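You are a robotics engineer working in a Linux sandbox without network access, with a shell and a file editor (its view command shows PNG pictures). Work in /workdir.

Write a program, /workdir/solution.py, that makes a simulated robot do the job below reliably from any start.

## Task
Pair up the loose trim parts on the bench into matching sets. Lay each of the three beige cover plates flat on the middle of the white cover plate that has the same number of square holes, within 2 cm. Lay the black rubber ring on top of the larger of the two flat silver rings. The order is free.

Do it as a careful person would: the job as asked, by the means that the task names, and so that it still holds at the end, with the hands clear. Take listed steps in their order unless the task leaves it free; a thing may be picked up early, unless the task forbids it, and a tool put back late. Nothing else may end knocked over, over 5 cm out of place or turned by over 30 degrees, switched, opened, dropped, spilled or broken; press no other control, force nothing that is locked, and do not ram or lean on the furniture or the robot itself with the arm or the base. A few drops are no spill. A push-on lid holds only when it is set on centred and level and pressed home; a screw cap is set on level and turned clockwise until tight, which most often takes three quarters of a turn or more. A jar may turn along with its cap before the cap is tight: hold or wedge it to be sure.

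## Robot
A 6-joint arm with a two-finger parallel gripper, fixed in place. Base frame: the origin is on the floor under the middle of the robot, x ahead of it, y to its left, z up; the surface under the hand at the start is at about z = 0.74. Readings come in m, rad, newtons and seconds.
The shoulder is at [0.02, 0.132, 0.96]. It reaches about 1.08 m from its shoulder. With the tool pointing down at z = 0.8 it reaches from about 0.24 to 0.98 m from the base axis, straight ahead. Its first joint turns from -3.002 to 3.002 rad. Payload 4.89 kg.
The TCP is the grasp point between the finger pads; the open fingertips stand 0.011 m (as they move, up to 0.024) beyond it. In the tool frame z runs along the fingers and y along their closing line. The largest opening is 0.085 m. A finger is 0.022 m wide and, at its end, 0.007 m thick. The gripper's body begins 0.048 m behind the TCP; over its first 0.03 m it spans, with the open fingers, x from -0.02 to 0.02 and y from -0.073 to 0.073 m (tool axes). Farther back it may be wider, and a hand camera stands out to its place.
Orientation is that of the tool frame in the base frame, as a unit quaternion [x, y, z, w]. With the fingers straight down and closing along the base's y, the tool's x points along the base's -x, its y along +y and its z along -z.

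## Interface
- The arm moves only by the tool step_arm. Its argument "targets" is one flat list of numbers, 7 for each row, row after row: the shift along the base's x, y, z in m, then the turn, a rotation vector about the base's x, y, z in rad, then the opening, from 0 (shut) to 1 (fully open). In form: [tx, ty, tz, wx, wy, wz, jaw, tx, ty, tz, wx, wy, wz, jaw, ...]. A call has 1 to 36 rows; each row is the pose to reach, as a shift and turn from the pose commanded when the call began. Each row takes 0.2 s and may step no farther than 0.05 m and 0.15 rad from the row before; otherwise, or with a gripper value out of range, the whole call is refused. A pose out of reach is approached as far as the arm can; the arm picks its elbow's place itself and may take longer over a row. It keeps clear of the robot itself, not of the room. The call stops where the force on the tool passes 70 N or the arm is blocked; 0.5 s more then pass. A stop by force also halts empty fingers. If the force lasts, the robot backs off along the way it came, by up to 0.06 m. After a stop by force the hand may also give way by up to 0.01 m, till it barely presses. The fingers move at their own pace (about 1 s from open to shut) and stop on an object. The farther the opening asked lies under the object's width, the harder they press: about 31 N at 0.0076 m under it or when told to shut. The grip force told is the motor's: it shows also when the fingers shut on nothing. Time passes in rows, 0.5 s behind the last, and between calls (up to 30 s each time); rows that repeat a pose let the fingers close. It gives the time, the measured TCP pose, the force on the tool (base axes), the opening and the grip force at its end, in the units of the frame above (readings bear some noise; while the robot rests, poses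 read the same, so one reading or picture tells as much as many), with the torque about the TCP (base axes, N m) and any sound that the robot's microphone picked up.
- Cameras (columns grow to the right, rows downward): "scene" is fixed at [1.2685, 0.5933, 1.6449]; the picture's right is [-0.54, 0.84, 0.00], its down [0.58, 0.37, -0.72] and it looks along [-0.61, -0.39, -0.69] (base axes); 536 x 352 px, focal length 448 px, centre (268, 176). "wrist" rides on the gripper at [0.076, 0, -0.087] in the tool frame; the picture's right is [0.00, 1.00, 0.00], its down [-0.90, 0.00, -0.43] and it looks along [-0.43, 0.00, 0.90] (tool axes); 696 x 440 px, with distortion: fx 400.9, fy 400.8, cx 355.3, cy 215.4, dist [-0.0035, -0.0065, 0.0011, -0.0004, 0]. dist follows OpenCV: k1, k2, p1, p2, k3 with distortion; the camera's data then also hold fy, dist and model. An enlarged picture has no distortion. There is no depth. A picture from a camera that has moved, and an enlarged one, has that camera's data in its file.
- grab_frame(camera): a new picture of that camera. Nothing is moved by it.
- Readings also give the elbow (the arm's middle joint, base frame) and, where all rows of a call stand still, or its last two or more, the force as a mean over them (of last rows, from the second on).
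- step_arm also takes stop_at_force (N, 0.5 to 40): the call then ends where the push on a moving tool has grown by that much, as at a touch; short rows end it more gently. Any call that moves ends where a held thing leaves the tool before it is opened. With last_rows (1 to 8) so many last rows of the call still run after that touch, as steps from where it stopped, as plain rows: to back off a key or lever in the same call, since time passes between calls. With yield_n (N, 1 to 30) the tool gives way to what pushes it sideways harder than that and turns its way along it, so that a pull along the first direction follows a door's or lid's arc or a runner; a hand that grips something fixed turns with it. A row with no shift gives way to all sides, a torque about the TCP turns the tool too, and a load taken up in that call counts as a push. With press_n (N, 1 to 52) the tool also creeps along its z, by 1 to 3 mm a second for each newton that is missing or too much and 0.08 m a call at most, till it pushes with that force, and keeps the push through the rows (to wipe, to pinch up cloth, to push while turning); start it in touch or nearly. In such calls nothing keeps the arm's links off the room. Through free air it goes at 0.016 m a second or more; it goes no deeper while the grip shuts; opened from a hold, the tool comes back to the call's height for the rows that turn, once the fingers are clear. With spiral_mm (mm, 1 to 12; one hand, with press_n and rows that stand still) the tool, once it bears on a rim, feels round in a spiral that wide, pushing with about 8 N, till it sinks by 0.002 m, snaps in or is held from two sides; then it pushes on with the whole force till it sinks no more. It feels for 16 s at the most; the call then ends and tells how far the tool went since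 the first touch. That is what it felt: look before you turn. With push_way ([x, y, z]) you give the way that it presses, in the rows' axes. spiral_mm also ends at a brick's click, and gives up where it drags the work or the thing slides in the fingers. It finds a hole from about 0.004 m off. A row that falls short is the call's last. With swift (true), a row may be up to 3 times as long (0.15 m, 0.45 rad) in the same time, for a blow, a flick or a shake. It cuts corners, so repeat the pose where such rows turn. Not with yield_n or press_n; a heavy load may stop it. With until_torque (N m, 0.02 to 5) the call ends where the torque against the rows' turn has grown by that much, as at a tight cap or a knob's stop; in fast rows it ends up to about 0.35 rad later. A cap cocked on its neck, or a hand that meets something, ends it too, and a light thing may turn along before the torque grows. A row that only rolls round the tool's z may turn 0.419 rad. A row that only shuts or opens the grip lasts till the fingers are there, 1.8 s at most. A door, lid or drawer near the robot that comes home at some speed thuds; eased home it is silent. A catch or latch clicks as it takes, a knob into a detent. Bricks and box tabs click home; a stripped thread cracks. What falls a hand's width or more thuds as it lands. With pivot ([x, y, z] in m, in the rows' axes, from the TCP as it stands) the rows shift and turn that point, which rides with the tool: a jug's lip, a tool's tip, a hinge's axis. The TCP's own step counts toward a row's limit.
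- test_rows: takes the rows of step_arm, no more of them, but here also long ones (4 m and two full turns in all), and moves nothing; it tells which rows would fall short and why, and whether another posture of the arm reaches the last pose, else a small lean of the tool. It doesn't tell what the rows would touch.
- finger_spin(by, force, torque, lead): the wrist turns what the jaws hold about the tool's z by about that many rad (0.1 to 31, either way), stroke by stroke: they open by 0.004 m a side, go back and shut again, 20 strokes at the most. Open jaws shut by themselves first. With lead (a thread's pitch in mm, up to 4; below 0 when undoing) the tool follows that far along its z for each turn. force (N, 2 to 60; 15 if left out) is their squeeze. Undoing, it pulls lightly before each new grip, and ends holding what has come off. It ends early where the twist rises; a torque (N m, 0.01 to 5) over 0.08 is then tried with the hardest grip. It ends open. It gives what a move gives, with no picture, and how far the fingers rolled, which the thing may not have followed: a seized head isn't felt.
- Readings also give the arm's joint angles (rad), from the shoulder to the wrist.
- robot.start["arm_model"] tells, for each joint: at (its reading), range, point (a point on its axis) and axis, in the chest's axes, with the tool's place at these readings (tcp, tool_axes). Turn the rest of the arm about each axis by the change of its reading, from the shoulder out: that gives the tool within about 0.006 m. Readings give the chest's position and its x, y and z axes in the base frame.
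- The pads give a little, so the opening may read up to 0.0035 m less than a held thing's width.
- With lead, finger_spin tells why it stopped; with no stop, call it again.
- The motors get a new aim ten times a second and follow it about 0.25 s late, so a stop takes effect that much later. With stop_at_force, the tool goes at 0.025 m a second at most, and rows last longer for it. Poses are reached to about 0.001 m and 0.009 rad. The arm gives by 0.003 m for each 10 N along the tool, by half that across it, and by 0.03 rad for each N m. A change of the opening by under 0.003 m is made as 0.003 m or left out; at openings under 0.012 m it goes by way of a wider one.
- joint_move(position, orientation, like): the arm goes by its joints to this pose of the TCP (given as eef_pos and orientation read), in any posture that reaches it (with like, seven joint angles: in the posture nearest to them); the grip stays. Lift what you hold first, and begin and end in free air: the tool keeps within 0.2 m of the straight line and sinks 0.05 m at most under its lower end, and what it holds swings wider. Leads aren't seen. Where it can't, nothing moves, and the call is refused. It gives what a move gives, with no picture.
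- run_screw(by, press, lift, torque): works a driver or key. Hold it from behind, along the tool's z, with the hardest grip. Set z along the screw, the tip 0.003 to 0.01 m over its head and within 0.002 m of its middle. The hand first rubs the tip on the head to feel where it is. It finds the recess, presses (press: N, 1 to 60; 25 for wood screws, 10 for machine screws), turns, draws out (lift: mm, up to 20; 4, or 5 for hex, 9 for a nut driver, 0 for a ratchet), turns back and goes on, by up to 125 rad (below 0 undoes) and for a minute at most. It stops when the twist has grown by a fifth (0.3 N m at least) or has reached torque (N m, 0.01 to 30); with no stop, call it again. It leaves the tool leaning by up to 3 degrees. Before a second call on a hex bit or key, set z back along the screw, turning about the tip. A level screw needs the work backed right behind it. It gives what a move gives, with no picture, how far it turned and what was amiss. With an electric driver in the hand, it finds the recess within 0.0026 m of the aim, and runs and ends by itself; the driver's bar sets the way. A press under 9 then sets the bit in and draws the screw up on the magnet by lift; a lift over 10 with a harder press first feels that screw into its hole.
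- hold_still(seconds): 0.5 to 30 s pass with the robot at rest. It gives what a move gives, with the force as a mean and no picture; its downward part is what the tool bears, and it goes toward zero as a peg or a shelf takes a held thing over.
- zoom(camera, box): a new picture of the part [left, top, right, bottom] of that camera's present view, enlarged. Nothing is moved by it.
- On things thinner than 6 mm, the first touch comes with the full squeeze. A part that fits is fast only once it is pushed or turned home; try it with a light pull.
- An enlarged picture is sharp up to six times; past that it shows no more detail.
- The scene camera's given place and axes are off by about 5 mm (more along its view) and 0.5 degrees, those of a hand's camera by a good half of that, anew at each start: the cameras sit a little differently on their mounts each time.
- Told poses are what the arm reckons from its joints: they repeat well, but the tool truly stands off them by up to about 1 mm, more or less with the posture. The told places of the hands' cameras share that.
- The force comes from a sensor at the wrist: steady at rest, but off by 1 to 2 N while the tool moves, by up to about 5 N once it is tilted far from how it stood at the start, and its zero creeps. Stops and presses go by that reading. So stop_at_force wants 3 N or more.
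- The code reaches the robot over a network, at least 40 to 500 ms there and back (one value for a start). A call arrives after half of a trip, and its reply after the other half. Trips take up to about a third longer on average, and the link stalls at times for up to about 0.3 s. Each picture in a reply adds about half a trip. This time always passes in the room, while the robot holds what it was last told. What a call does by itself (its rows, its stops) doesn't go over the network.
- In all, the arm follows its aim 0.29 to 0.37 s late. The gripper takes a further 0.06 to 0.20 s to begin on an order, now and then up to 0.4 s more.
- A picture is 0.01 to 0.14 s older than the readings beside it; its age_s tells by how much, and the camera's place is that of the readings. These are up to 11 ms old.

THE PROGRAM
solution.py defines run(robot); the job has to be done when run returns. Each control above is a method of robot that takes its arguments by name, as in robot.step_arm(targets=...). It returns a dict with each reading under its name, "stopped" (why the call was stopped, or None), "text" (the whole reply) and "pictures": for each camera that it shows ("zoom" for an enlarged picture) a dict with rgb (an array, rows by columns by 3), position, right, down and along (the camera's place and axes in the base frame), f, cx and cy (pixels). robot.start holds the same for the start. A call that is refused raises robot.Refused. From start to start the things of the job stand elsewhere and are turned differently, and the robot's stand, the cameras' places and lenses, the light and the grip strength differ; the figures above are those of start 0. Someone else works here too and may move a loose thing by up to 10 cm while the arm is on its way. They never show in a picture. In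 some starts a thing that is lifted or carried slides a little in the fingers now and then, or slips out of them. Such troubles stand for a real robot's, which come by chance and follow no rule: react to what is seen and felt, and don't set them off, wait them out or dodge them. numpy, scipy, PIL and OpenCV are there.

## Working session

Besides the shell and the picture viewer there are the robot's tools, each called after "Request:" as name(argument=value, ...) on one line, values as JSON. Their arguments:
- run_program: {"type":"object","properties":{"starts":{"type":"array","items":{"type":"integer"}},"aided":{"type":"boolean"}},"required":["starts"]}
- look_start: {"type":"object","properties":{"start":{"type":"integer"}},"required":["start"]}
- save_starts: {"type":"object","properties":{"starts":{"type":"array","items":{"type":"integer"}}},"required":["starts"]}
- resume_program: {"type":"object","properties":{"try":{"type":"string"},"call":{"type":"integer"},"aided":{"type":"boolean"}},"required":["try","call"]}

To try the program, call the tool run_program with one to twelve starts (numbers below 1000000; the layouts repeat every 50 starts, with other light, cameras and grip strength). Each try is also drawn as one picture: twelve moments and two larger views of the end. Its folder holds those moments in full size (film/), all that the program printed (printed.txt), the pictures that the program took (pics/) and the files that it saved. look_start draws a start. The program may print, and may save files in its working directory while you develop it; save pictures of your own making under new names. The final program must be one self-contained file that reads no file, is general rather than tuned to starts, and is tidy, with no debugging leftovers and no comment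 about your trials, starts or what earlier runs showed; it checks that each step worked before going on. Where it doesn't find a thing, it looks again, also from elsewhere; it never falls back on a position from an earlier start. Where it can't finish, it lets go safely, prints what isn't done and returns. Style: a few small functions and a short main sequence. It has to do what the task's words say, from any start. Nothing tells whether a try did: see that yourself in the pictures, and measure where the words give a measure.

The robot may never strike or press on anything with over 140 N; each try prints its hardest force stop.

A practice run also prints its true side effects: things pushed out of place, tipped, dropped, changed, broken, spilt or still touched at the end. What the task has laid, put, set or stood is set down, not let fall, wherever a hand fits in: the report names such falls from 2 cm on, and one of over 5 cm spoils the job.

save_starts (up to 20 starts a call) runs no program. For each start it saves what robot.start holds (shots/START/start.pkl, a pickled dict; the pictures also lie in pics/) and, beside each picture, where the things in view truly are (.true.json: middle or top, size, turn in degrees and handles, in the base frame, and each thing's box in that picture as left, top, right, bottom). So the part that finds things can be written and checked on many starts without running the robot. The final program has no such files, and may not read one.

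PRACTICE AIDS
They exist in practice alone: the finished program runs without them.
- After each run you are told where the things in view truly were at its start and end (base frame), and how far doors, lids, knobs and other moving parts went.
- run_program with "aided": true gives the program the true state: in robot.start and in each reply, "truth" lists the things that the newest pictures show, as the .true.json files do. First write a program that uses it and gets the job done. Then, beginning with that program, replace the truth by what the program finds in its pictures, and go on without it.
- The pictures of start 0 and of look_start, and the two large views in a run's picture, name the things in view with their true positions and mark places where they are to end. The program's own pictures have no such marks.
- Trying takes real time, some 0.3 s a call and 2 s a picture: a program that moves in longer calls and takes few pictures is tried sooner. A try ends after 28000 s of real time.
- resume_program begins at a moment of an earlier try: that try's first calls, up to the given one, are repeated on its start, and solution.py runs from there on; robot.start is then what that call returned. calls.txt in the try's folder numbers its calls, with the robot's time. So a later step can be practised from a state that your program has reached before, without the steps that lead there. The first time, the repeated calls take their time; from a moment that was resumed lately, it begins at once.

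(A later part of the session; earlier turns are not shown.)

```bash
cd /workdir && cmp main.py solution.py && wc -l solution.py && cat solution.py
```

```text
685 solution.py
"""Lay each beige plate on the white plate with as many holes, and the rubber ring on the large washer.

Places on the bench are complex numbers x + iy in the base frame; lengths are in m, angles in rad.
"""
from collections import namedtuple
from dataclasses import dataclass, replace
from itertools import islice

import cv2
import numpy as np
from scipy import ndimage, optimize
from scipy.spatial.transform import Rotation

# The bench and the parts.
BENCH_Z = 0.74
PLATE_LENGTH, PLATE_WIDTH, HOLE_PITCH = 0.114, 0.070, 0.0265
HOLE_PATTERNS = {1: [0, 0, 1, 0, 0], 2: [0, 1, 0, 1, 0], 3: [1, 0, 1, 0, 1]}
RING_RADII = {"rubber": (0.015, 0.009), "silver": (0.018, 0.0065)}
THICKNESS = {"plate": 0.0065, "rubber": 0.009, "silver": 0.003}
CLEARLY_SEEN = {"plate": 0.75, "rubber": 0.68, "silver": 0.85}  # how well the outline has to fit, out of 1
PAIRS = {f"beige {holes}-hole plate": f"white {holes}-hole plate" for holes in HOLE_PATTERNS}
PAIRS["rubber ring"] = "large silver ring"

# The robot.
PAN_AXIS, SHOULDER_Z, EASY_REACH, FARTHEST = 0.06 + 0j, 0.96, 0.55, 1.12
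TOOL_LENGTH, WRIST_LINK, WRIST_SIDE = 0.242, 0.1, 0.134
WRIST_REACH = (0.28, 0.805)
FULL_OPENING, FINGER_WIDTH = 0.085, 0.022
FINGERTIP_BY_OPENING = ([0.029, 0.043, 0.070, 0.076, 0.085], [0.0234, 0.0221, 0.0161, 0.0142, 0.0106])

# How the parts are handled.
OVERLOOK_Z, LIFT, TIP_CLEARANCE, TOUCH_FORCE, MOVED = 1.13, 0.048, 0.001, 5, 0.015
ATTEMPTS, ROUNDS = 12, 4
Handling = namedtuple("Handling", "opening width squeeze lean tolerance")
HANDLING = {"plate": Handling(0.078, PLATE_WIDTH, 0.061, 0.0, 0.010),
            "rubber": Handling(0.046, 0.030, 0.024, np.radians(25), 0.006)}

# The fingers close across the heading. A positive lean points them forward along it; a roll lowers one of them.
Pose = namedtuple("Pose", "place z heading lean roll", defaults=[0.0])
# A part is held with this lean, and with the TCP this far ahead of its middle.
Grip = namedtuple("Grip", "lean ahead")


@dataclass(eq=False)
class Part:
    kind: str
    place: complex
    turn: float
    score: float
    holes: int = 0
    tint: float = 0.0       # how much warmer than white it looks
    partner: "Part" = None  # the other part of its pair
    home: "Part" = None     # its best sighting in the survey
    doubt: float = 0.13     # how far it may be from where it was last known
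    floor: float = 0.0      # the height of what it lies on
    misses: int = 0         # failed grips where it lies; a plate is tried level, then straddled, then slid
    laid_from: Pose = None  # where the hand hovered when it set the part down on its partner

    def covers(self, places, margin=0.0):
        offset = (places - self.place) / unit(self.turn)
        if self.kind == "plate":
            return (abs(offset.real) < PLATE_LENGTH / 2 + margin) & (abs(offset.imag) < PLATE_WIDTH / 2 + margin)
        return abs(offset) < RING_RADII[self.kind][0] + RING_RADII["rubber"][1] + margin


class Trouble(Exception):
    """A step did not work out."""


def unit(angle):
    return np.exp(1j * angle)


def wrap(angle):
    return np.angle(unit(angle))


# ---------------------------------------------------------------- seeing

def camera_axes(picture):
    return np.array([picture["right"], picture["down"], picture["along"]])


def remounted(picture, mount):
    """The picture with its camera shifted (mount[:3]) and turned (mount[3:]) in the camera's own axes."""
    axes = camera_axes(picture)
    right, down, along = Rotation.from_rotvec(mount[3:]).as_matrix() @ axes
    return dict(picture, position=picture["position"] + mount[:3] @ axes, right=right, down=down, along=along)


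def ray_hit(picture, ray, z):
    """Where a ray, given in the camera's axes, meets the plane at height z."""
    way = ray @ camera_axes(picture)
    return complex(*(picture["position"] + way * (z - picture["position"][2]) / way[2])[:2])


class TopView:
    """A picture redrawn as seen from straight above the plane at height z, with its edges."""

    def __init__(self, picture, z, step):
        distance = (z - picture["position"][2]) / picture["along"][2]
        half = min(1.05 * distance, 1.0)
        self.corner, self.step = ray_hit(picture, np.array([0, 0, 1]), z) - half * (1 + 1j), step
        ticks = np.arange(0, 2 * half, step)
        grid = self.corner + ticks[:, None] + 1j * ticks
        rays = np.dstack([grid.real, grid.imag, np.full(grid.shape, z)]) - picture["position"]
        rgb, f, cx, cy = (picture[key] for key in ("rgb", "f", "cx", "cy"))
        if "dist" in picture:
            rgb = cv2.undistort(rgb, np.array([[f, 0, cx], [0, f, cy], [0, 0, 1]]), np.array(picture["dist"]))
        scale = f / np.maximum(rays @ picture["along"], 1e-3)
        u = np.float32(rays @ picture["right"] * scale + cx - 0.5)
        v = np.float32(rays @ picture["down"] * scale + cy - 0.5)
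        shown = (u > 2) & (v > 2) & (u < rgb.shape[1] - 3) & (v < rgb.shape[0] - 3)
        rgb = cv2.GaussianBlur(np.float32(rgb), (0, 0), max(0.5, 0.6 * step * f / distance))
        self.rgb = cv2.remap(rgb, u, v, cv2.INTER_LINEAR, borderMode=cv2.BORDER_REPLICATE)

        # Edges are kept as squared complex slopes, so light-on-dark and dark-on-light count alike.
        r, g, b = np.moveaxis(np.log(self.rgb + 20), 2, 0)
        layers = [cv2.GaussianBlur(c, (0, 0), s) for c, s in ((g, 1.0), (2 * (r - g), 1.5), (2 * (g - b), 1.5))]
        slopes = [cv2.Sobel(c, -1, 0, 1) + 1j * cv2.Sobel(c, -1, 1, 0) for c in layers]
        power = sum(abs(s) ** 2 for s in slopes)
        power += 4 * np.median(power[shown]) + 1e-4
        self.edges = shown * sum(s ** 2 for s in slopes) / power
        self.weighted_edges = self.edges * np.sqrt(power)

    def sample(self, layer, points):
        cells = (points - self.corner) / self.step
        return ndimage.map_coordinates(layer, [cells.real, cells.imag], order=1)

    def colours(self, points):
        return np.stack([self.sample(self.rgb[..., c], points) for c in range(3)], axis=-1) + 20

    def edge_fit(self, edges, points, normals):
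        return np.mean((self.sample(edges, points) / normals ** 2).real)

    def match(self, points, normals, turns, least):
        """Yield place, turn and score wherever the edges follow the outline of these points."""
        def fit(edges, place, turn):
            return self.edge_fit(edges, place + points * unit(turn), normals * unit(turn))

        n = int(abs(points).max() / self.step) + 2
        scores = []
        for turn in turns:
            cells = np.rint(points * unit(turn) / self.step) + n * (1 + 1j)
            kernel = np.zeros((2 * n + 1, 2 * n + 1), np.complex64)
            np.add.at(kernel, (cells.real.astype(int), cells.imag.astype(int)), (normals * unit(turn)) ** 2)
            scores.append(sum(cv2.filter2D(np.float32(side(self.edges)), -1, side(kernel) / len(points))
                              for side in (np.real, np.imag)))
        best = np.max(scores, axis=0)
        for i, j in np.argwhere((best > least) & (best == ndimage.maximum_filter(best, int(0.02 / self.step)))):
            place, turn = self.corner + (i + 1j * j) * self.step, turns[np.argmax([s[i, j] for s in scores])]
            if abs(place - PAN_AXIS) < FARTHEST:
                dx, dy, dturn = optimize.minimize(
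                    lambda d: -fit(self.weighted_edges, place + d[0] + 1j * d[1], turn + 10 * d[2]), np.zeros(3),
                    method="Nelder-Mead", options=dict(initial_simplex=np.eye(4, 3) * self.step, xatol=1e-4, fatol=1)).x
                place, turn = place + dx + 1j * dy, turn + 10 * dturn
                if (score := fit(self.edges, place, turn)) > least:
                    yield place, turn, score


def patch(half_length, half_width):
    return (np.linspace(-half_length, half_length, 9)[:, None] + 1j * np.linspace(-half_width, half_width, 13)).ravel()


def circle(radius):
    return radius * unit(np.linspace(0, 2 * np.pi, int(radius * 4000), endpoint=False))


def see_plates(picture, floor=0.0):
    """Rectangles of a plate's size with a pale, even face and one of the hole patterns."""
    view = TopView(picture, BENCH_Z + floor + 0.7 * THICKNESS["plate"], 0.002)
    side = np.linspace(-0.48, 0.48, 56) * PLATE_LENGTH + 0.5j * PLATE_WIDTH
    end = np.linspace(-0.48j, 0.48j, 34) * PLATE_WIDTH + 0.5 * PLATE_LENGTH
    outline = np.r_[side, end, -side, -end]
    normals = np.tile(np.r_[np.full(len(side), 1j), np.ones(len(end))], 2)
    strip = patch(0.42 * PLATE_LENGTH, 0.1 * PLATE_WIDTH) + 0.3j * PLATE_WIDTH
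    for place, turn, score in view.match(outline, normals, np.radians(np.arange(0, 180, 5)), 0.45):
        face = view.colours(place + np.r_[strip, -strip] * unit(turn))
        colour = np.median(face, axis=0)
        unevenness = np.percentile(abs(face[:, 0] / colour[0] - 1), 75)
        if colour[0] < 175 or colour.max() > 2 * colour.min() or unevenness > 0.15:
            continue
        bands = [place + (patch(0.003, 0.011) + k * HOLE_PITCH / 2) * unit(turn) for k in range(-2, 3)]
        hole_sides = np.maximum([view.edge_fit(view.weighted_edges, band, 1j * unit(turn)) for band in bands], 0)
        tint = min(np.percentile(np.log(half[:, 0] / half[:, 2]), 75) for half in np.split(face, 2))
        for holes, pattern in HOLE_PATTERNS.items():
            is_hole = np.array(pattern, bool)
            if hole_sides[is_hole].min() > 2 * hole_sides[~is_hole].max() + 0.05:
                yield Part("plate", place, turn, score, holes, tint)


def see_rings(picture, floor=0.0):
    """Black or silver rings of the right sizes, with nothing gaudy in or round them."""
    for kind, (outer, inner) in RING_RADII.items():
        view = TopView(picture, BENCH_Z + floor + 0.7 * THICKNESS[kind], 0.001)
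        outline = np.r_[circle(outer), circle(inner)]
        for place, _, score in view.match(outline, outline / abs(outline), [0.0], 0.6):
            hole, wall, around = (np.median(view.colours(place + circle(radius)), axis=0)
                                  for radius in (inner / 2, (outer + inner) / 2, outer + 0.011))
            plain = all(c[1] < 1.08 * c[0] and c.max() < 1.7 * c.min() for c in (hole, around))
            grey = wall.max() < 1.3 * wall.min()
            shade = wall[0] < min(0.93 * around[0], 170) if kind == "rubber" else wall[2] > 1.1 * around[2]
            if plain and grey and shade:
                yield Part(kind, place, 0.0, score)


def surroundings(place, radius):
    ticks = np.arange(-radius, radius, 0.002)
    return (place + ticks[:, None] + 1j * ticks).ravel()


def white_sticks_out(picture, part, parts):
    """Whether this is a plate with white showing close round it, beyond what a centred partner would show."""
    if part.kind != "plate":
        return False
    view, grid = TopView(picture, BENCH_Z + THICKNESS["plate"], 0.002), surroundings(part.place, 0.09)
    known = [replace(other, place=part.place) if other is part.partner else other for other in parts]
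    rim = grid[part.covers(grid, 0.016) & ~np.any([other.covers(grid, 0.010) for other in known], axis=0)]
    beige = np.median(view.colours(grid[part.covers(grid)]), axis=0)
    return np.mean((view.colours(rim) > beige * [0.8, 0.85, 0.95]).all(axis=1)) > 0.08


def clearest_way(picture, plate, ways):
    """The shift that leaves the most bare wood round a plate. Dark things and the floor count as worst."""
    grid = surroundings(plate.place, 0.15)
    grid = grid[~plate.covers(grid, 0.004)]
    red, green, blue = TopView(picture, BENCH_Z, 0.002).colours(grid).T
    rosy = np.log(red * blue / green ** 2)
    bare = abs(rosy - np.median(rosy[(rosy > 0) & (rosy < 0.3)])) < 0.07
    clutter = np.where(bare, 0, np.where(blue > 150, 1, 3))
    return min(ways, key=lambda way: sum(clutter[plate.covers(grid - way, margin)].sum() for margin in (0, 0.02)))


def name_parts(sightings):
    """Merge the sightings from several pictures and pair up the best of each sort; the warmer twin is the beige."""
    groups = []
    for part in sorted(sightings, key=lambda part: -part.score):
        same = [g for g in groups if (g.kind, g.holes) == (part.kind, part.holes) and abs(g.place - part.place) < 0.03]
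        if same:
            same[0].score += part.score ** 4
            same[0].tint = max(same[0].tint, part.tint)  # glare only ever makes beige look paler
        else:
            groups.append(replace(part, score=part.score ** 4, home=part))
    groups.sort(key=lambda g: -g.score)
    pairs = [sorted([g for g in groups if g.holes == holes][:2], key=lambda g: -g.tint) for holes in HOLE_PATTERNS]
    pairs.append([g for g in groups if g.kind == "rubber"][:1] + [g for g in groups if g.kind == "silver"][:1])
    parts = {}
    for names, pair in zip(PAIRS.items(), pairs):
        if len(pair) == 2 and (pair[0].kind == "rubber" or pair[0].tint > pair[1].tint + 0.07):
            pair[0].partner, pair[1].partner = pair[1], pair[0]
            parts.update(zip(names, pair))
    return parts


def recognise(sightings, part):
    """The sighting of this part, if any. Twin plates are told apart by tint, in doubt by where they were."""
    def is_part(seen):
        plausible = abs(seen.place - part.place) < part.doubt or seen.score > 0.85
        if (seen.kind, seen.holes) != (part.kind, part.holes) or not plausible:
            return False
        if part.kind != "plate":
            return True
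        white, beige = sorted((part, part.partner), key=lambda plate: plate.tint)
        warmth = (seen.tint - white.tint) / (beige.tint - white.tint)
        nearer_beige = abs(seen.place - beige.place) < abs(seen.place - white.place) + 0.005
        looks_beige = warmth > (0.2 if nearer_beige else 0.45)
        return looks_beige if part is beige else not looks_beige and not beige.covers(seen.place)

    return max(filter(is_part, sightings), key=lambda seen: seen.score - abs(seen.place - part.place), default=None)


def fit_mount(pictures, plate):
    """The change of the camera's mount that puts the plate at one place in all pictures, and the misfit left."""
    z, mount = BENCH_Z + 0.7 * THICKNESS["plate"], np.zeros(6)
    likely = np.array([0.004] * 3 + [0.006] * 3)
    for _ in range(2):
        rays = []
        for picture in pictures:
            corrected = remounted(picture, mount)
            rays += [(picture, camera_axes(corrected) @ ([seen.place.real, seen.place.imag, z] - corrected["position"]))
                     for seen in sorted(see_plates(corrected), key=lambda seen: abs(seen.place - plate.place))[:1]
                     if abs(seen.place - plate.place) < 0.03]
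        if len(rays) < max(4, len(pictures) - 1):
            return mount, np.inf

        def scatter(mount):
            places = np.array([ray_hit(remounted(picture, mount), ray, z) for picture, ray in rays])
            return places - places.mean()

        mount = optimize.least_squares(lambda m: np.r_[scatter(m).view(float) / 0.0005, m / likely], mount).x
< truncated lines 293-356 >
...llow(poses[first:first + 24])
            if stopped:
                raise Trouble(stopped)
        if np.hypot(abs(self.pose.place - goal.place), self.pose.z - goal.z) > 0.006:
            raise Trouble("the arm fell short of its goal")

    def rise_to(self, z):
        self.move(self.pose._replace(z=z))

    def touch_down(self, expected_z):
        """Sink until something is felt, slowly near the height where it should be; returns how much higher it is."""
        start = self.pose
        heights = np.r_[np.arange(start.z - 0.005, expected_z + 0.009, -0.005)[-22:],
                        np.arange(min(expected_z + 0.008, start.z), expected_z - 0.012, -0.002)]
        if not self.follow([start._replace(z=z) for z in heights], stop_at_force=TOUCH_FORCE):
            raise Trouble("felt nothing underneath")
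        return self.pose.z - expected_z

    def set_opening(self, opening):
        self.opening = opening
        self.follow([self.pose] * 3)

    def feels_part(self):
        return self.reading["grip_force"] > 2 and self.reading["width"] > self.opening + 0.0007

    def release(self, opening):
        self.held = None
        self.set_opening(opening)

    def picture(self):
        return self.robot.grab_frame(camera="wrist")["pictures"]["wrist"]


# ---------------------------------------------------------------- looking for the parts

def overlook(hand, place, back=0.14, swing=0.0):
    """Move high above the clutter, short of this place, so that the camera looks down on it."""
    if hand.pose.z < OVERLOOK_Z - 0.01 and place != hand.pose.place:
        overlook(hand, hand.pose.place)
    heading, hand.opening = azimuth(place), FULL_OPENING
    radius = np.clip(abs(place - PAN_AXIS) - back, 0.42, 0.78)
    hand.move(Pose(PAN_AXIS + radius * unit(heading + swing), OVERLOOK_Z, heading, 0.0))


def survey(hand):
    """Find all the parts with the hand's camera; the scene camera tells where to begin."""
    overlook(hand, hand.pose.place)
    scene = hand.robot.grab_frame(camera="scene")["pictures"]["scene"]
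    places = [plate.place for plate in see_plates(scene)] or [hand.pose.place]
    places.sort(key=azimuth, reverse=bool(azimuth(hand.pose.place) > azimuth(np.mean(places))))
    low, high = sorted(azimuth(places[end]) for end in (0, -1))
    sweep = np.arange(low - 0.45, high + 0.6, 0.3)
    rounds = [places] + [PAN_AXIS + r * unit(a) for r, a in ((0.85, sweep[::-1]), (0.65, sweep), (0.45, sweep[::-1]))]
    sightings, parts = [], {}
    for places in rounds:
        for place in places:
            overlook(hand, place, back=0.05)
            picture = hand.picture()
            sightings += [*see_plates(picture), *see_rings(picture)]
        parts = name_parts(sightings)
        if sum(part.home.score > CLEARLY_SEEN[part.kind] for part in parts.values()) == 2 * len(PAIRS):
            break
    return parts


def calibrate(hand, parts):
    """Find how the camera truly sits on the hand, by looking at a plate near the robot from several sides."""
    plates = [part for part in parts if part.kind == "plate"]
    for plate in sorted(plates, key=lambda plate: abs(abs(plate.place - PAN_AXIS) - EASY_REACH))[:3]:
        overlook(hand, plate.place)
        pictures = []
        for height, aside, swing in ((0.28, 0, -1.4), (0.09, -0.08, -1.4), (0.09, -0.09, 0), (0.09, 0.09, 0),
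                                     (0.09, 0.08, 1.4), (0.28, 0, 1.4)):
            heading = azimuth(plate.place) + swing
            pose = Pose(plate.place + 1j * aside * unit(heading), BENCH_Z + height, heading, 0.0)
            if in_reach(pose):
                hand.move(pose)
                pictures.append(hand.picture())
        mount, misfit = fit_mount(pictures, plate)
        if misfit < 0.002:
            hand.mount = mount
            return


def glance(hand, part):
    """Take a picture and bring the places of the part and its partner up to date; returns it if it shows the part."""
    picture = remounted(hand.picture(), hand.mount)
    sightings = list((see_plates if part.kind == "plate" else see_rings)(picture, part.floor))
    found = {known: recognise(sightings, known) for known in (part, part.partner) if known is not hand.held}
    for known, seen in found.items():
        if seen:
            known.misses *= abs(seen.place - known.place) < MOVED
            known.place, known.turn = seen.place, seen.turn
    return picture if found[part] else None


def views(hand, part):
    """Look for a part from above, from one side after the other, and yield the pictures that show it."""
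    for back, swing in ((0.14, 0.0), (0.1, 0.2), (0.1, -0.2), (0.25, 0.0)):
        overlook(hand, part.place, back, swing)
        picture = glance(hand, part)
        if picture:
            yield picture


def find(hand, part):
    for picture in views(hand, part):
        return picture
    raise Trouble("not to be seen")


def lies_askew(hand, part, parts):
    """Whether a white plate shows from under the part. Glare looks alike, but from one side only."""
    return all(white_sticks_out(picture, part, parts) for picture in islice(views(hand, part), 2))


# ---------------------------------------------------------------- handling the parts

def hover(part, grip, heading):
    """The pose from which the hand sinks to take a part from this place, or to lay one there."""
    z = BENCH_Z + tip_depth(PLATE_WIDTH if part.kind == "plate" else 0.0, grip.lean) + TIP_CLEARANCE + LIFT
    return Pose(part.place + grip.ahead * unit(heading), z, heading, grip.lean)


def approach(part, grip, skew_allowed):
    """Cost and hover pose of the best heading. The camera should stay on the robot's side of the hand."""
    outward = azimuth(part.place) - 0.15
    if part.kind != "plate":
        outward += (0.0, -0.7, 0.7)[part.misses % 3]
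    options = [(np.inf, None)]
    for step in np.radians(np.arange(0, 360, 15 if skew_allowed or part.kind != "plate" else 180)):
        heading = (part.turn if part.kind == "plate" else outward) + step
        pose = hover(part, grip, heading)
        if in_reach(pose) and in_reach(pose._replace(z=pose.z - LIFT)):
            skew = abs(np.sin(step)) if part.kind == "plate" else 0.0
            options.append((0.1 * abs(wrap(heading - outward)) ** 2 + (2 + 3 * skew) * (skew > 0.01), pose))
    return min(options, key=lambda option: option[0])


def choose_grip(part, goal):
    """The plainest grip that reaches both places, if any; a plate may be held nearer to one end."""
    handling = HANDLING[part.kind]
    options = []
    for lean in np.radians(np.arange(-35, 41, 5)):
        pads = np.interp(handling.width, *FINGERTIP_BY_OPENING) * np.sin(lean) - 0.3 * FINGER_WIDTH * np.sign(lean)
        for shift in np.linspace(-0.03, 0.03, 5) if part.kind == "plate" else [0.0]:
            grip = Grip(lean, shift - pads)
            cost = 6 * abs(lean - handling.lean) + 1000 * shift ** 2
            options.append((cost + approach(part, grip, False)[0] + approach(goal, grip, True)[0], grip))
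    cost, grip = min(options, key=lambda option: option[0])
    return grip if cost < np.inf else None


def floor_under(part, parts):
    """The height of whatever lies under the middle of the part."""
    under = [other for other in parts if other is not part and other.kind != "rubber" and other.covers(part.place)]
    return max((other.floor + THICKNESS[other.kind] for other in under), default=0.0)


def hover_over(hand, part, goal):
    """Get right above the part, following it if it has been moved; returns the grip to take."""
    settled = False
    for _ in range(5):
        grip, place, turn = choose_grip(part, goal), part.place, part.turn
        if not grip:
            raise Trouble("no grip reaches it")
        hand.opening = min(HANDLING[part.kind].opening + 0.003 * part.misses, FULL_OPENING)
        hand.move(approach(part, grip, False)[1])
        if settled:
            return grip
        if not glance(hand, part):
            find(hand, part)
        settled = abs(part.place - place) < MOVED and abs(np.sin(part.turn - turn)) < 0.1
    raise Trouble("it does not stay in its place")


def slide(hand, plate, way):
    """Draw a plate along the bench with the shut fingertips."""
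    place = plate.place + 0.02 * way / abs(way)
    poses = [Pose(place, BENCH_Z + 0.07, azimuth(place), lean) for lean in np.radians([0, 20, -20, 35, -35])]
    above = next((pose for pose in poses if in_reach(pose) and in_reach(pose._replace(place=place + way))), None)
    if not above:
        raise Trouble("out of the arm's reach")
    hand.opening = 0.0
    hand.move(above)
    hand.touch_down(BENCH_Z + plate.floor + THICKNESS["plate"] + tip_depth(0.0, above.lean))
    stroke = [hand.pose._replace(place=hand.pose.place + share * way) for share in np.linspace(0, 1, 11)]
    hand.follow(stroke, press_n=TOUCH_FORCE, push_way=[0, 0, -1])
    hand.rise_to(above.z)


def free(hand, plate, goal, picture):
    """Slide a plate away from what hems it in, or towards the middle of the arm's reach if no grip reaches it."""
    ways = 0.04 * unit(np.radians(np.arange(0, 360, 15)))
    if not choose_grip(plate, goal):
        strain = abs(abs(plate.place + ways - PAN_AXIS) - EASY_REACH)
        ways = ways[np.argsort(strain)[:7]]
    plate.misses += 1
    slide(hand, plate, clearest_way(picture, plate, ways))


def straddle(hand, step):
    """With one finger standing on a low step, roll the hand until the other one stands on the bench."""
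    level = hand.pose
    for roll in np.array([step, -step]) / hand.reading["width"]:
        hand.move(level._replace(z=level.z + 0.004 + step / 2, roll=roll))
        if hand.touch_down(level.z - step / 2) < step / 3:
            return True
    return False


def feel_floor(hand, part):
    """Sink beside the part; returns the height at which the fingertips can close on it, if they got round it."""
    on_bench = BENCH_Z + tip_depth(hand.reading["width"], hand.pose.lean)
    step = hand.touch_down(on_bench + part.floor) + part.floor
    if part.kind == "plate" and part.misses % 3 == 1 and 0.004 < step < 0.016:
        return hand.pose.z - on_bench if straddle(hand, step) else None
    if step < part.floor + 0.6 * THICKNESS[part.kind]:
        return max(step, part.floor) if part.floor else step
    return None


def pick(hand, part):
    """Close the fingers on the part, just above what it lies on, and lift it."""
    handling, above = HANDLING[part.kind], hand.pose
    floor = feel_floor(hand, part)
    if floor is not None:
        hand.rise_to(BENCH_Z + floor + TIP_CLEARANCE + tip_depth(handling.width, above.lean))
        hand.set_opening(handling.squeeze)
    if not hand.feels_part() or hand.reading["width"] > handling.width + 0.003:
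        part.misses += 1
        raise Trouble("the fingers did not get round it")
    hand.held, part.doubt = part, 0.4
    hand.move(above)


def carry(hand, end, parts):
    """Go to this pose by way of the clear strip of the bench that the plates were found on."""
    homes = np.array([part.home.place for part in parts if part.kind == "plate"])
    inward = 1j * unit(np.angle(np.sum((homes - homes.mean()) ** 2)) / 2)
    inward *= np.sign((homes.mean() / inward).real)
    for pose in (hand.pose, end):
        too_deep = ((pose.place - homes.mean()) / inward).real - 0.1
        corner = pose._replace(place=pose.place - too_deep * inward)
        if too_deep > 0.02 and abs(end.place - hand.pose.place) > 0.08 and in_reach(corner):
            hand.move(corner)
    hand.move(end)


def lay(hand, part, grip, goal, parts):
    """Carry the held part to the goal, lower it until it rests there, let go and rise."""
    carry(hand, approach(goal, grip, True)[1], parts)
    if goal is part.partner and glance(hand, goal):
        hand.move(approach(goal, grip, True)[1] or hand.pose)
    above, floor = hand.pose, THICKNESS[goal.kind] * (goal is part.partner)
    higher = hand.touch_down(above.z - LIFT + floor)
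    part.place, part.turn, part.floor = above.place - grip.ahead * unit(above.heading), above.heading, floor
    part.laid_from = above if goal is part.partner and higher > -0.004 else None
    hand.release(HANDLING[part.kind].opening)
    hand.move(above)


def transfer(hand, part, parts):
    """Lay the part on its partner; or back where it came from, if it hides a partner that has been moved."""
    part.laid_from = None
    hides_partner = not any(views(hand, part.partner)) and lies_askew(hand, part, parts)
    goal = part.home if hides_partner else part.partner
    picture = find(hand, part)
    part.floor = floor_under(part, parts)
    if part.kind == "plate" and (part.misses % 3 == 2 or not choose_grip(part, goal)):
        free(hand, part, goal, picture)
    else:
        grip = hover_over(hand, part, goal)
        part.floor = floor_under(part, parts)
        pick(hand, part)
        lay(hand, part, grip, goal, parts)


def is_centred(part):
    return abs(part.place - part.partner.place) < HANDLING[part.kind].tolerance


def is_paired(hand, part, parts):
    """Look from above, and in doubt from near by, whether the part was laid on the middle of its partner."""
    if not part.laid_from or lies_askew(hand, part, parts):
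        return False
    if not is_centred(part):
        hand.move(part.laid_from)
        glance(hand, part)
    return is_centred(part)


def recover(hand):
    """Set down whatever is held, open the fingers and get clear of the bench."""
    try:
        if hand.held:
            hand.touch_down(BENCH_Z + tip_depth(hand.reading["width"], hand.pose.lean))
    except Trouble as trouble:
        print("While setting down:", trouble)
    hand.release(min(hand.reading["width"] + 0.008, FULL_OPENING) if hand.feels_part() else hand.opening)
    hand.follow([hand.pose._replace(z=max(hand.pose.z, min(hand.pose.z + 0.045, BENCH_Z + 0.075)))] * 2)


def pair_up(hand, name, parts):
    """Work on one pair until it is seen to be right; tells whether it is."""
    for _ in range(ATTEMPTS):
        try:
            if is_paired(hand, parts[name], parts.values()):
                return True
            transfer(hand, parts[name], parts.values())
        except Trouble as trouble:
            print(f"The {name}: {trouble}.")
            recover(hand)
    return False


def run(robot):
    hand, done = Hand(robot), []
    try:
        parts = survey(hand)
        calibrate(hand, parts.values())
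        names = [name for name in PAIRS if name in parts]
        for repeat in range(ROUNDS):  # a further round checks that the work on one pair did not upset another
            done = [name for name in names if pair_up(hand, name, parts)]
            if repeat and done == names:
                break
        overlook(hand, hand.pose.place, back=0.25)
    except (Trouble, robot.Refused) as trouble:
        print("Stopping:", trouble)
        recover(hand)
    for name in PAIRS.keys() - done:
        print(f"Not done: the {name} on the {PAIRS[name]}.")
```

Request:
run_program(starts=[158,176,120,106], aided=false)

```text
start 158: the program ran to its end; ended at 622 s after 332 calls; force stops 0; side effects: none; picture: runs/016_start158/film.png
truly, at the start (base frame, m): wall plate middle [0.669, -0.512, 0.743], turned 0.0 degrees; wall plate middle [0.758, 0.073, 0.743], turned -36.0 degrees; wall plate middle [0.753, -0.237, 0.743], turned 10.0 degrees; wall plate middle [0.631, 0.355, 0.743], turned 42.0 degrees; wall plate middle [0.892, 0.259, 0.743], turned -10.0 degrees; wall plate middle [0.593, -0.259, 0.743], turned 149.0 degrees; rubber grommet middle [0.755, -0.068, 0.744], turned -156.0 degrees; m twelve washer middle [0.752, 0.22, 0.741], turned -149.0 degrees
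truly, at the end (base frame, m): wall plate middle [0.758, 0.075, 0.75], turned 145.0 degrees; wall plate middle [0.758, 0.074, 0.743], turned -35.0 degrees; wall plate middle [0.633, 0.355, 0.75], turned 41.0 degrees; wall plate middle [0.631, 0.355, 0.743], turned 42.0 degrees; wall plate middle [0.594, -0.257, 0.75], turned 149.0 degrees; wall plate middle [0.591, -0.258, 0.743], turned 150.0 degrees; rubber grommet middle [0.751, 0.219, 0.748], turned -136.0 degrees; m twelve washer middle [0.752, 0.22, 0.741], turned -149.0 degrees
truly, parts that move: insert press handle slides from 0 (shut) to 62 (open) mm: -0 at the start, -0 to -0 on the way, -0 at the end; insert press power switch turns from -24 (shut) to 24 (open) degrees: -24 at the start, -24 to -24 on the way, -24 at the end; cable tester test button slides from 0 (shut) to 3 (open) mm: -0 at the start, -0 to -0 on the way, -0 at the end
The beige 2-hole plate: it slipped out of the fingers.
The beige 3-hole plate: it slipped out of the fingers.
The beige 3-hole plate: it slipped out of the fingers.
The beige 3-hole plate: the fingers did not get round it.
The beige 3-hole plate: it slipped out of the fingers.
The beige 3-hole plate: the fingers did not get round it.
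The beige 3-hole plate: it slipped out of the fingers.

start 176: the program ran to its end; ended at 426 s after 186 calls; force stops 0; side effects: none; picture: runs/016_start176/film.png
truly, at the start (base frame, m): wall plate middle [0.744, -0.484, 0.743], turned 0.0 degrees; wall plate middle [0.792, -0.008, 0.743], turned 127.0 degrees; wall plate middle [0.998, -0.033, 0.743], turned 10.0 degrees; wall plate middle [0.799, 0.488, 0.743], turned 93.0 degrees; wall plate middle [0.86, 0.316, 0.743], turned -10.0 degrees; wall plate middle [0.802, -0.258, 0.743], turned 132.0 degrees; rubber grommet middle [0.921, -0.233, 0.745], turned 111.0 degrees; m twelve washer middle [0.964, 0.293, 0.741], turned 6.0 degrees
truly, at the end (base frame, m): wall plate middle [0.792, -0.007, 0.75], turned 127.0 degrees; wall plate middle [0.792, -0.008, 0.743], turned 127.0 degrees; wall plate middle [0.8, 0.489, 0.75], turned 93.0 degrees; wall plate middle [0.799, 0.488, 0.743], turned 93.0 degrees; wall plate middle [0.801, -0.258, 0.75], turned -48.0 degrees; wall plate middle [0.802, -0.258, 0.743], turned 132.0 degrees; rubber grommet middle [0.962, 0.293, 0.748], turned 78.0 degrees; m twelve washer middle [0.964, 0.293, 0.741], turned 6.0 degrees
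truly, parts that move: insert press handle slides from 0 (shut) to 62 (open) mm: -0 at the start, -0 to -0 on the way, -0 at the end; insert press power switch turns from -24 (shut) to 24 (open) degrees: -24 at the start, -24 to -24 on the way, -24 at the end; cable tester test button slides from 0 (shut) to 3 (open) mm: -0 at the start, -0 to -0 on the way, -0 at the end
The beige 1-hole plate: it slipped out of the fingers.
The beige 2-hole plate: it slipped out of the fingers.
The rubber ring: it slipped out of the fingers.
The rubber ring: it slipped out of the fingers.

start 120: the program ran to its end; ended at 274 s after 134 calls; force stops 0; side effects: none; picture: runs/016_start120/film.png
truly, at the start (base frame, m): wall plate middle [0.038, -0.808, 0.743], turned -45.0 degrees; wall plate middle [0.511, -0.349, 0.743], turned 69.0 degrees; wall plate middle [0.4, -0.286, 0.743], turned -35.0 degrees; wall plate middle [0.734, 0.051, 0.743], turned -162.0 degrees; wall plate middle [0.513, -0.119, 0.743], turned -55.0 degrees; wall plate middle [0.192, -0.48, 0.743], turned 79.0 degrees; rubber grommet middle [0.412, -0.435, 0.745], turned -106.0 degrees; m twelve washer middle [0.829, -0.442, 0.741], turned 108.0 degrees; lithium cell middle [0.317, -0.699, 0.749], turned -128.0 degrees; lithium cell middle [0.348, -0.73, 0.749], turned -133.0 degrees; keystone jack middle [0.245, -0.768, 0.755], turned -143.0 degrees; keystone jack middle [0.224, -0.791, 0.755], turned -152.0 degrees; lithium cell middle [0.379, -0.761, 0.749], turned -138.0 degrees; keystone jack middle [0.28, -0.806, 0.755], turned -153.0 degrees; keystone jack middle [0.201, -0.819, 0.755], turned -159.0 degrees; keystone jack middle [0.256, -0.828, 0.755], turned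 -142.0 degrees
truly, at the end (base frame, m): wall plate middle [0.511, -0.349, 0.75], turned 69.0 degrees; wall plate middle [0.511, -0.349, 0.743], turned 69.0 degrees; wall plate middle [0.734, 0.049, 0.75], turned 18.0 degrees; wall plate middle [0.734, 0.051, 0.743], turned -162.0 degrees; wall plate middle [0.19, -0.479, 0.75], turned -100.0 degrees; wall plate middle [0.192, -0.48, 0.743], turned 79.0 degrees; rubber grommet middle [0.83, -0.441, 0.748], turned -85.0 degrees; m twelve washer middle [0.829, -0.442, 0.741], turned 108.0 degrees
truly, parts that move: insert press handle slides from 0 (shut) to 62 (open) mm: -0 at the start, -0 to -0 on the way, -0 at the end; insert press power switch turns from -24 (shut) to 24 (open) degrees: -24 at the start, -24 to -24 on the way, -24 at the end; label printer power switch turns from -24 (shut) to 24 (open) degrees: -24 at the start, -24 to -24 on the way, -24 at the end; cable tester test button slides from 0 (shut) to 3 (open) mm: -0 at the start, -0 to -0 on the way, -0 at the end; cable tester power switch turns from -24 (shut) to 24 (open) degrees: -24 at the start, -24 to -24 on the way, -24 at the end; green lead first plug latch tab turns from 0 (shut) to 7 (open) degrees: -0 at the start, -0 to -0 on the way, -0 at the end; white lead first plug latch tab turns from 0 (shut) to 7 (open) degrees: -0 at the start, -0 to -0 on the way, -0 at the end
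The beige 3-hole plate: it slipped out of the fingers.

start 106: the program ran to its end; ended at 629 s after 316 calls; force stops 0; side effects: none; picture: runs/016_start106/film.png
truly, at the start (base frame, m): wall plate middle [0.426, -0.342, 0.743], turned 0.0 degrees; wall plate middle [0.375, 0.249, 0.743], turned 9.0 degrees; wall plate middle [0.613, 0.105, 0.743], turned 10.0 degrees; wall plate middle [0.432, 0.79, 0.743], turned 164.0 degrees; wall plate middle [0.344, 0.486, 0.743], turned -10.0 degrees; wall plate middle [0.426, -0.175, 0.743], turned -133.0 degrees; rubber grommet middle [0.533, 0.286, 0.745], turned 55.0 degrees; m twelve washer middle [0.792, 0.482, 0.741], turned -105.0 degrees; m six washer middle [0.655, 0.23, 0.741], turned -90.0 degrees; lithium cell middle [0.618, -0.07, 0.749], turned -83.0 degrees; lithium cell middle [0.662, -0.07, 0.749], turned -88.0 degrees; insert press power switch middle [0.784, 0.272, 0.795], turned to -24.0 degrees (shut -24.0, open 24.0); lithium cell middle [0.706, -0.07, 0.749], turned -93.0 degrees; insert press handle middle [0.853, 0.34, 0.957], slid to -0.0 (shut 0.0, open 0.062); lithium cell middle [0.75, -0.07, 0.749], turned -98.0 degrees; keystone jack middle [0.616, -0.17, 0.755], turned -98.0 degrees
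truly, at the end (base frame, m): wall plate middle [0.377, 0.247, 0.75], turned -171.0 degrees; wall plate middle [0.375, 0.249, 0.743], turned 9.0 degrees; wall plate middle [0.433, 0.79, 0.75], turned 164.0 degrees; wall plate middle [0.432, 0.79, 0.743], turned 164.0 degrees; wall plate middle [0.427, -0.174, 0.75], turned -133.0 degrees; wall plate middle [0.426, -0.175, 0.743], turned -133.0 degrees; rubber grommet middle [0.533, 0.286, 0.745], turned 55.0 degrees; m twelve washer middle [0.792, 0.482, 0.741], turned -105.0 degrees; keystone jack middle [0.616, -0.17, 0.755], turned -98.0 degrees; lithium cell middle [0.618, -0.07, 0.749], turned -83.0 degrees; keystone jack middle [0.617, -0.201, 0.755], turned -107.0 degrees; keystone jack middle [0.621, -0.238, 0.755], turned -114.0 degrees; lithium cell middle [0.662, -0.07, 0.749], turned -88.0 degrees; keystone jack middle [0.668, -0.172, 0.755], turned -108.0 degrees; keystone jack middle [0.666, -0.205, 0.755], turned -97.0 degrees; jacks bin middle [0.665, -0.21, 0.762], turned -90.0 degrees
truly, parts that move: insert press power switch turns from -24 (shut) to 24 (open) degrees: -24 at the start, -24 to -24 on the way, -24 at the end; insert press handle slides from 0 (shut) to 62 (open) mm: -0 at the start, -0 to -0 on the way, -0 at the end; green lead second plug latch tab turns from 0 (shut) to 7 (open) degrees: -0 at the start, -0 to -0 on the way, -0 at the end; cable tester test button slides from 0 (shut) to 3 (open) mm: -0 at the start, -0 to -0 on the way, -0 at the end; label printer print button slides from 0 (shut) to 3 (open) mm: -0 at the start, -0 to -0 on the way, -0 at the end; label printer power switch turns from -24 (shut) to 24 (open) degrees: -24 at the start, -24 to -24 on the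 way, -24 at the end; cell tester test button slides from 0 (shut) to 3 (open) mm: -0 at the start, -0 to -0 on the way, -0 at the end; filament scale tare button slides from 0 (shut) to 3 (open) mm: -0 at the start, -0 to -0 on the way, -0 at the end
The beige 1-hole plate: it slipped out of the fingers.
The beige 2-hole plate: it slipped out of the fingers.
The beige 2-hole plate: it slipped out of the fingers.
The beige 2-hole plate: not to be seen.
The beige 2-hole plate: not to be seen.
The beige 2-hole plate: not to be seen.
The beige 2-hole plate: not to be seen.
The beige 2-hole plate: the fingers did not get round it.
Not done: the rubber ring on the large silver ring.
```

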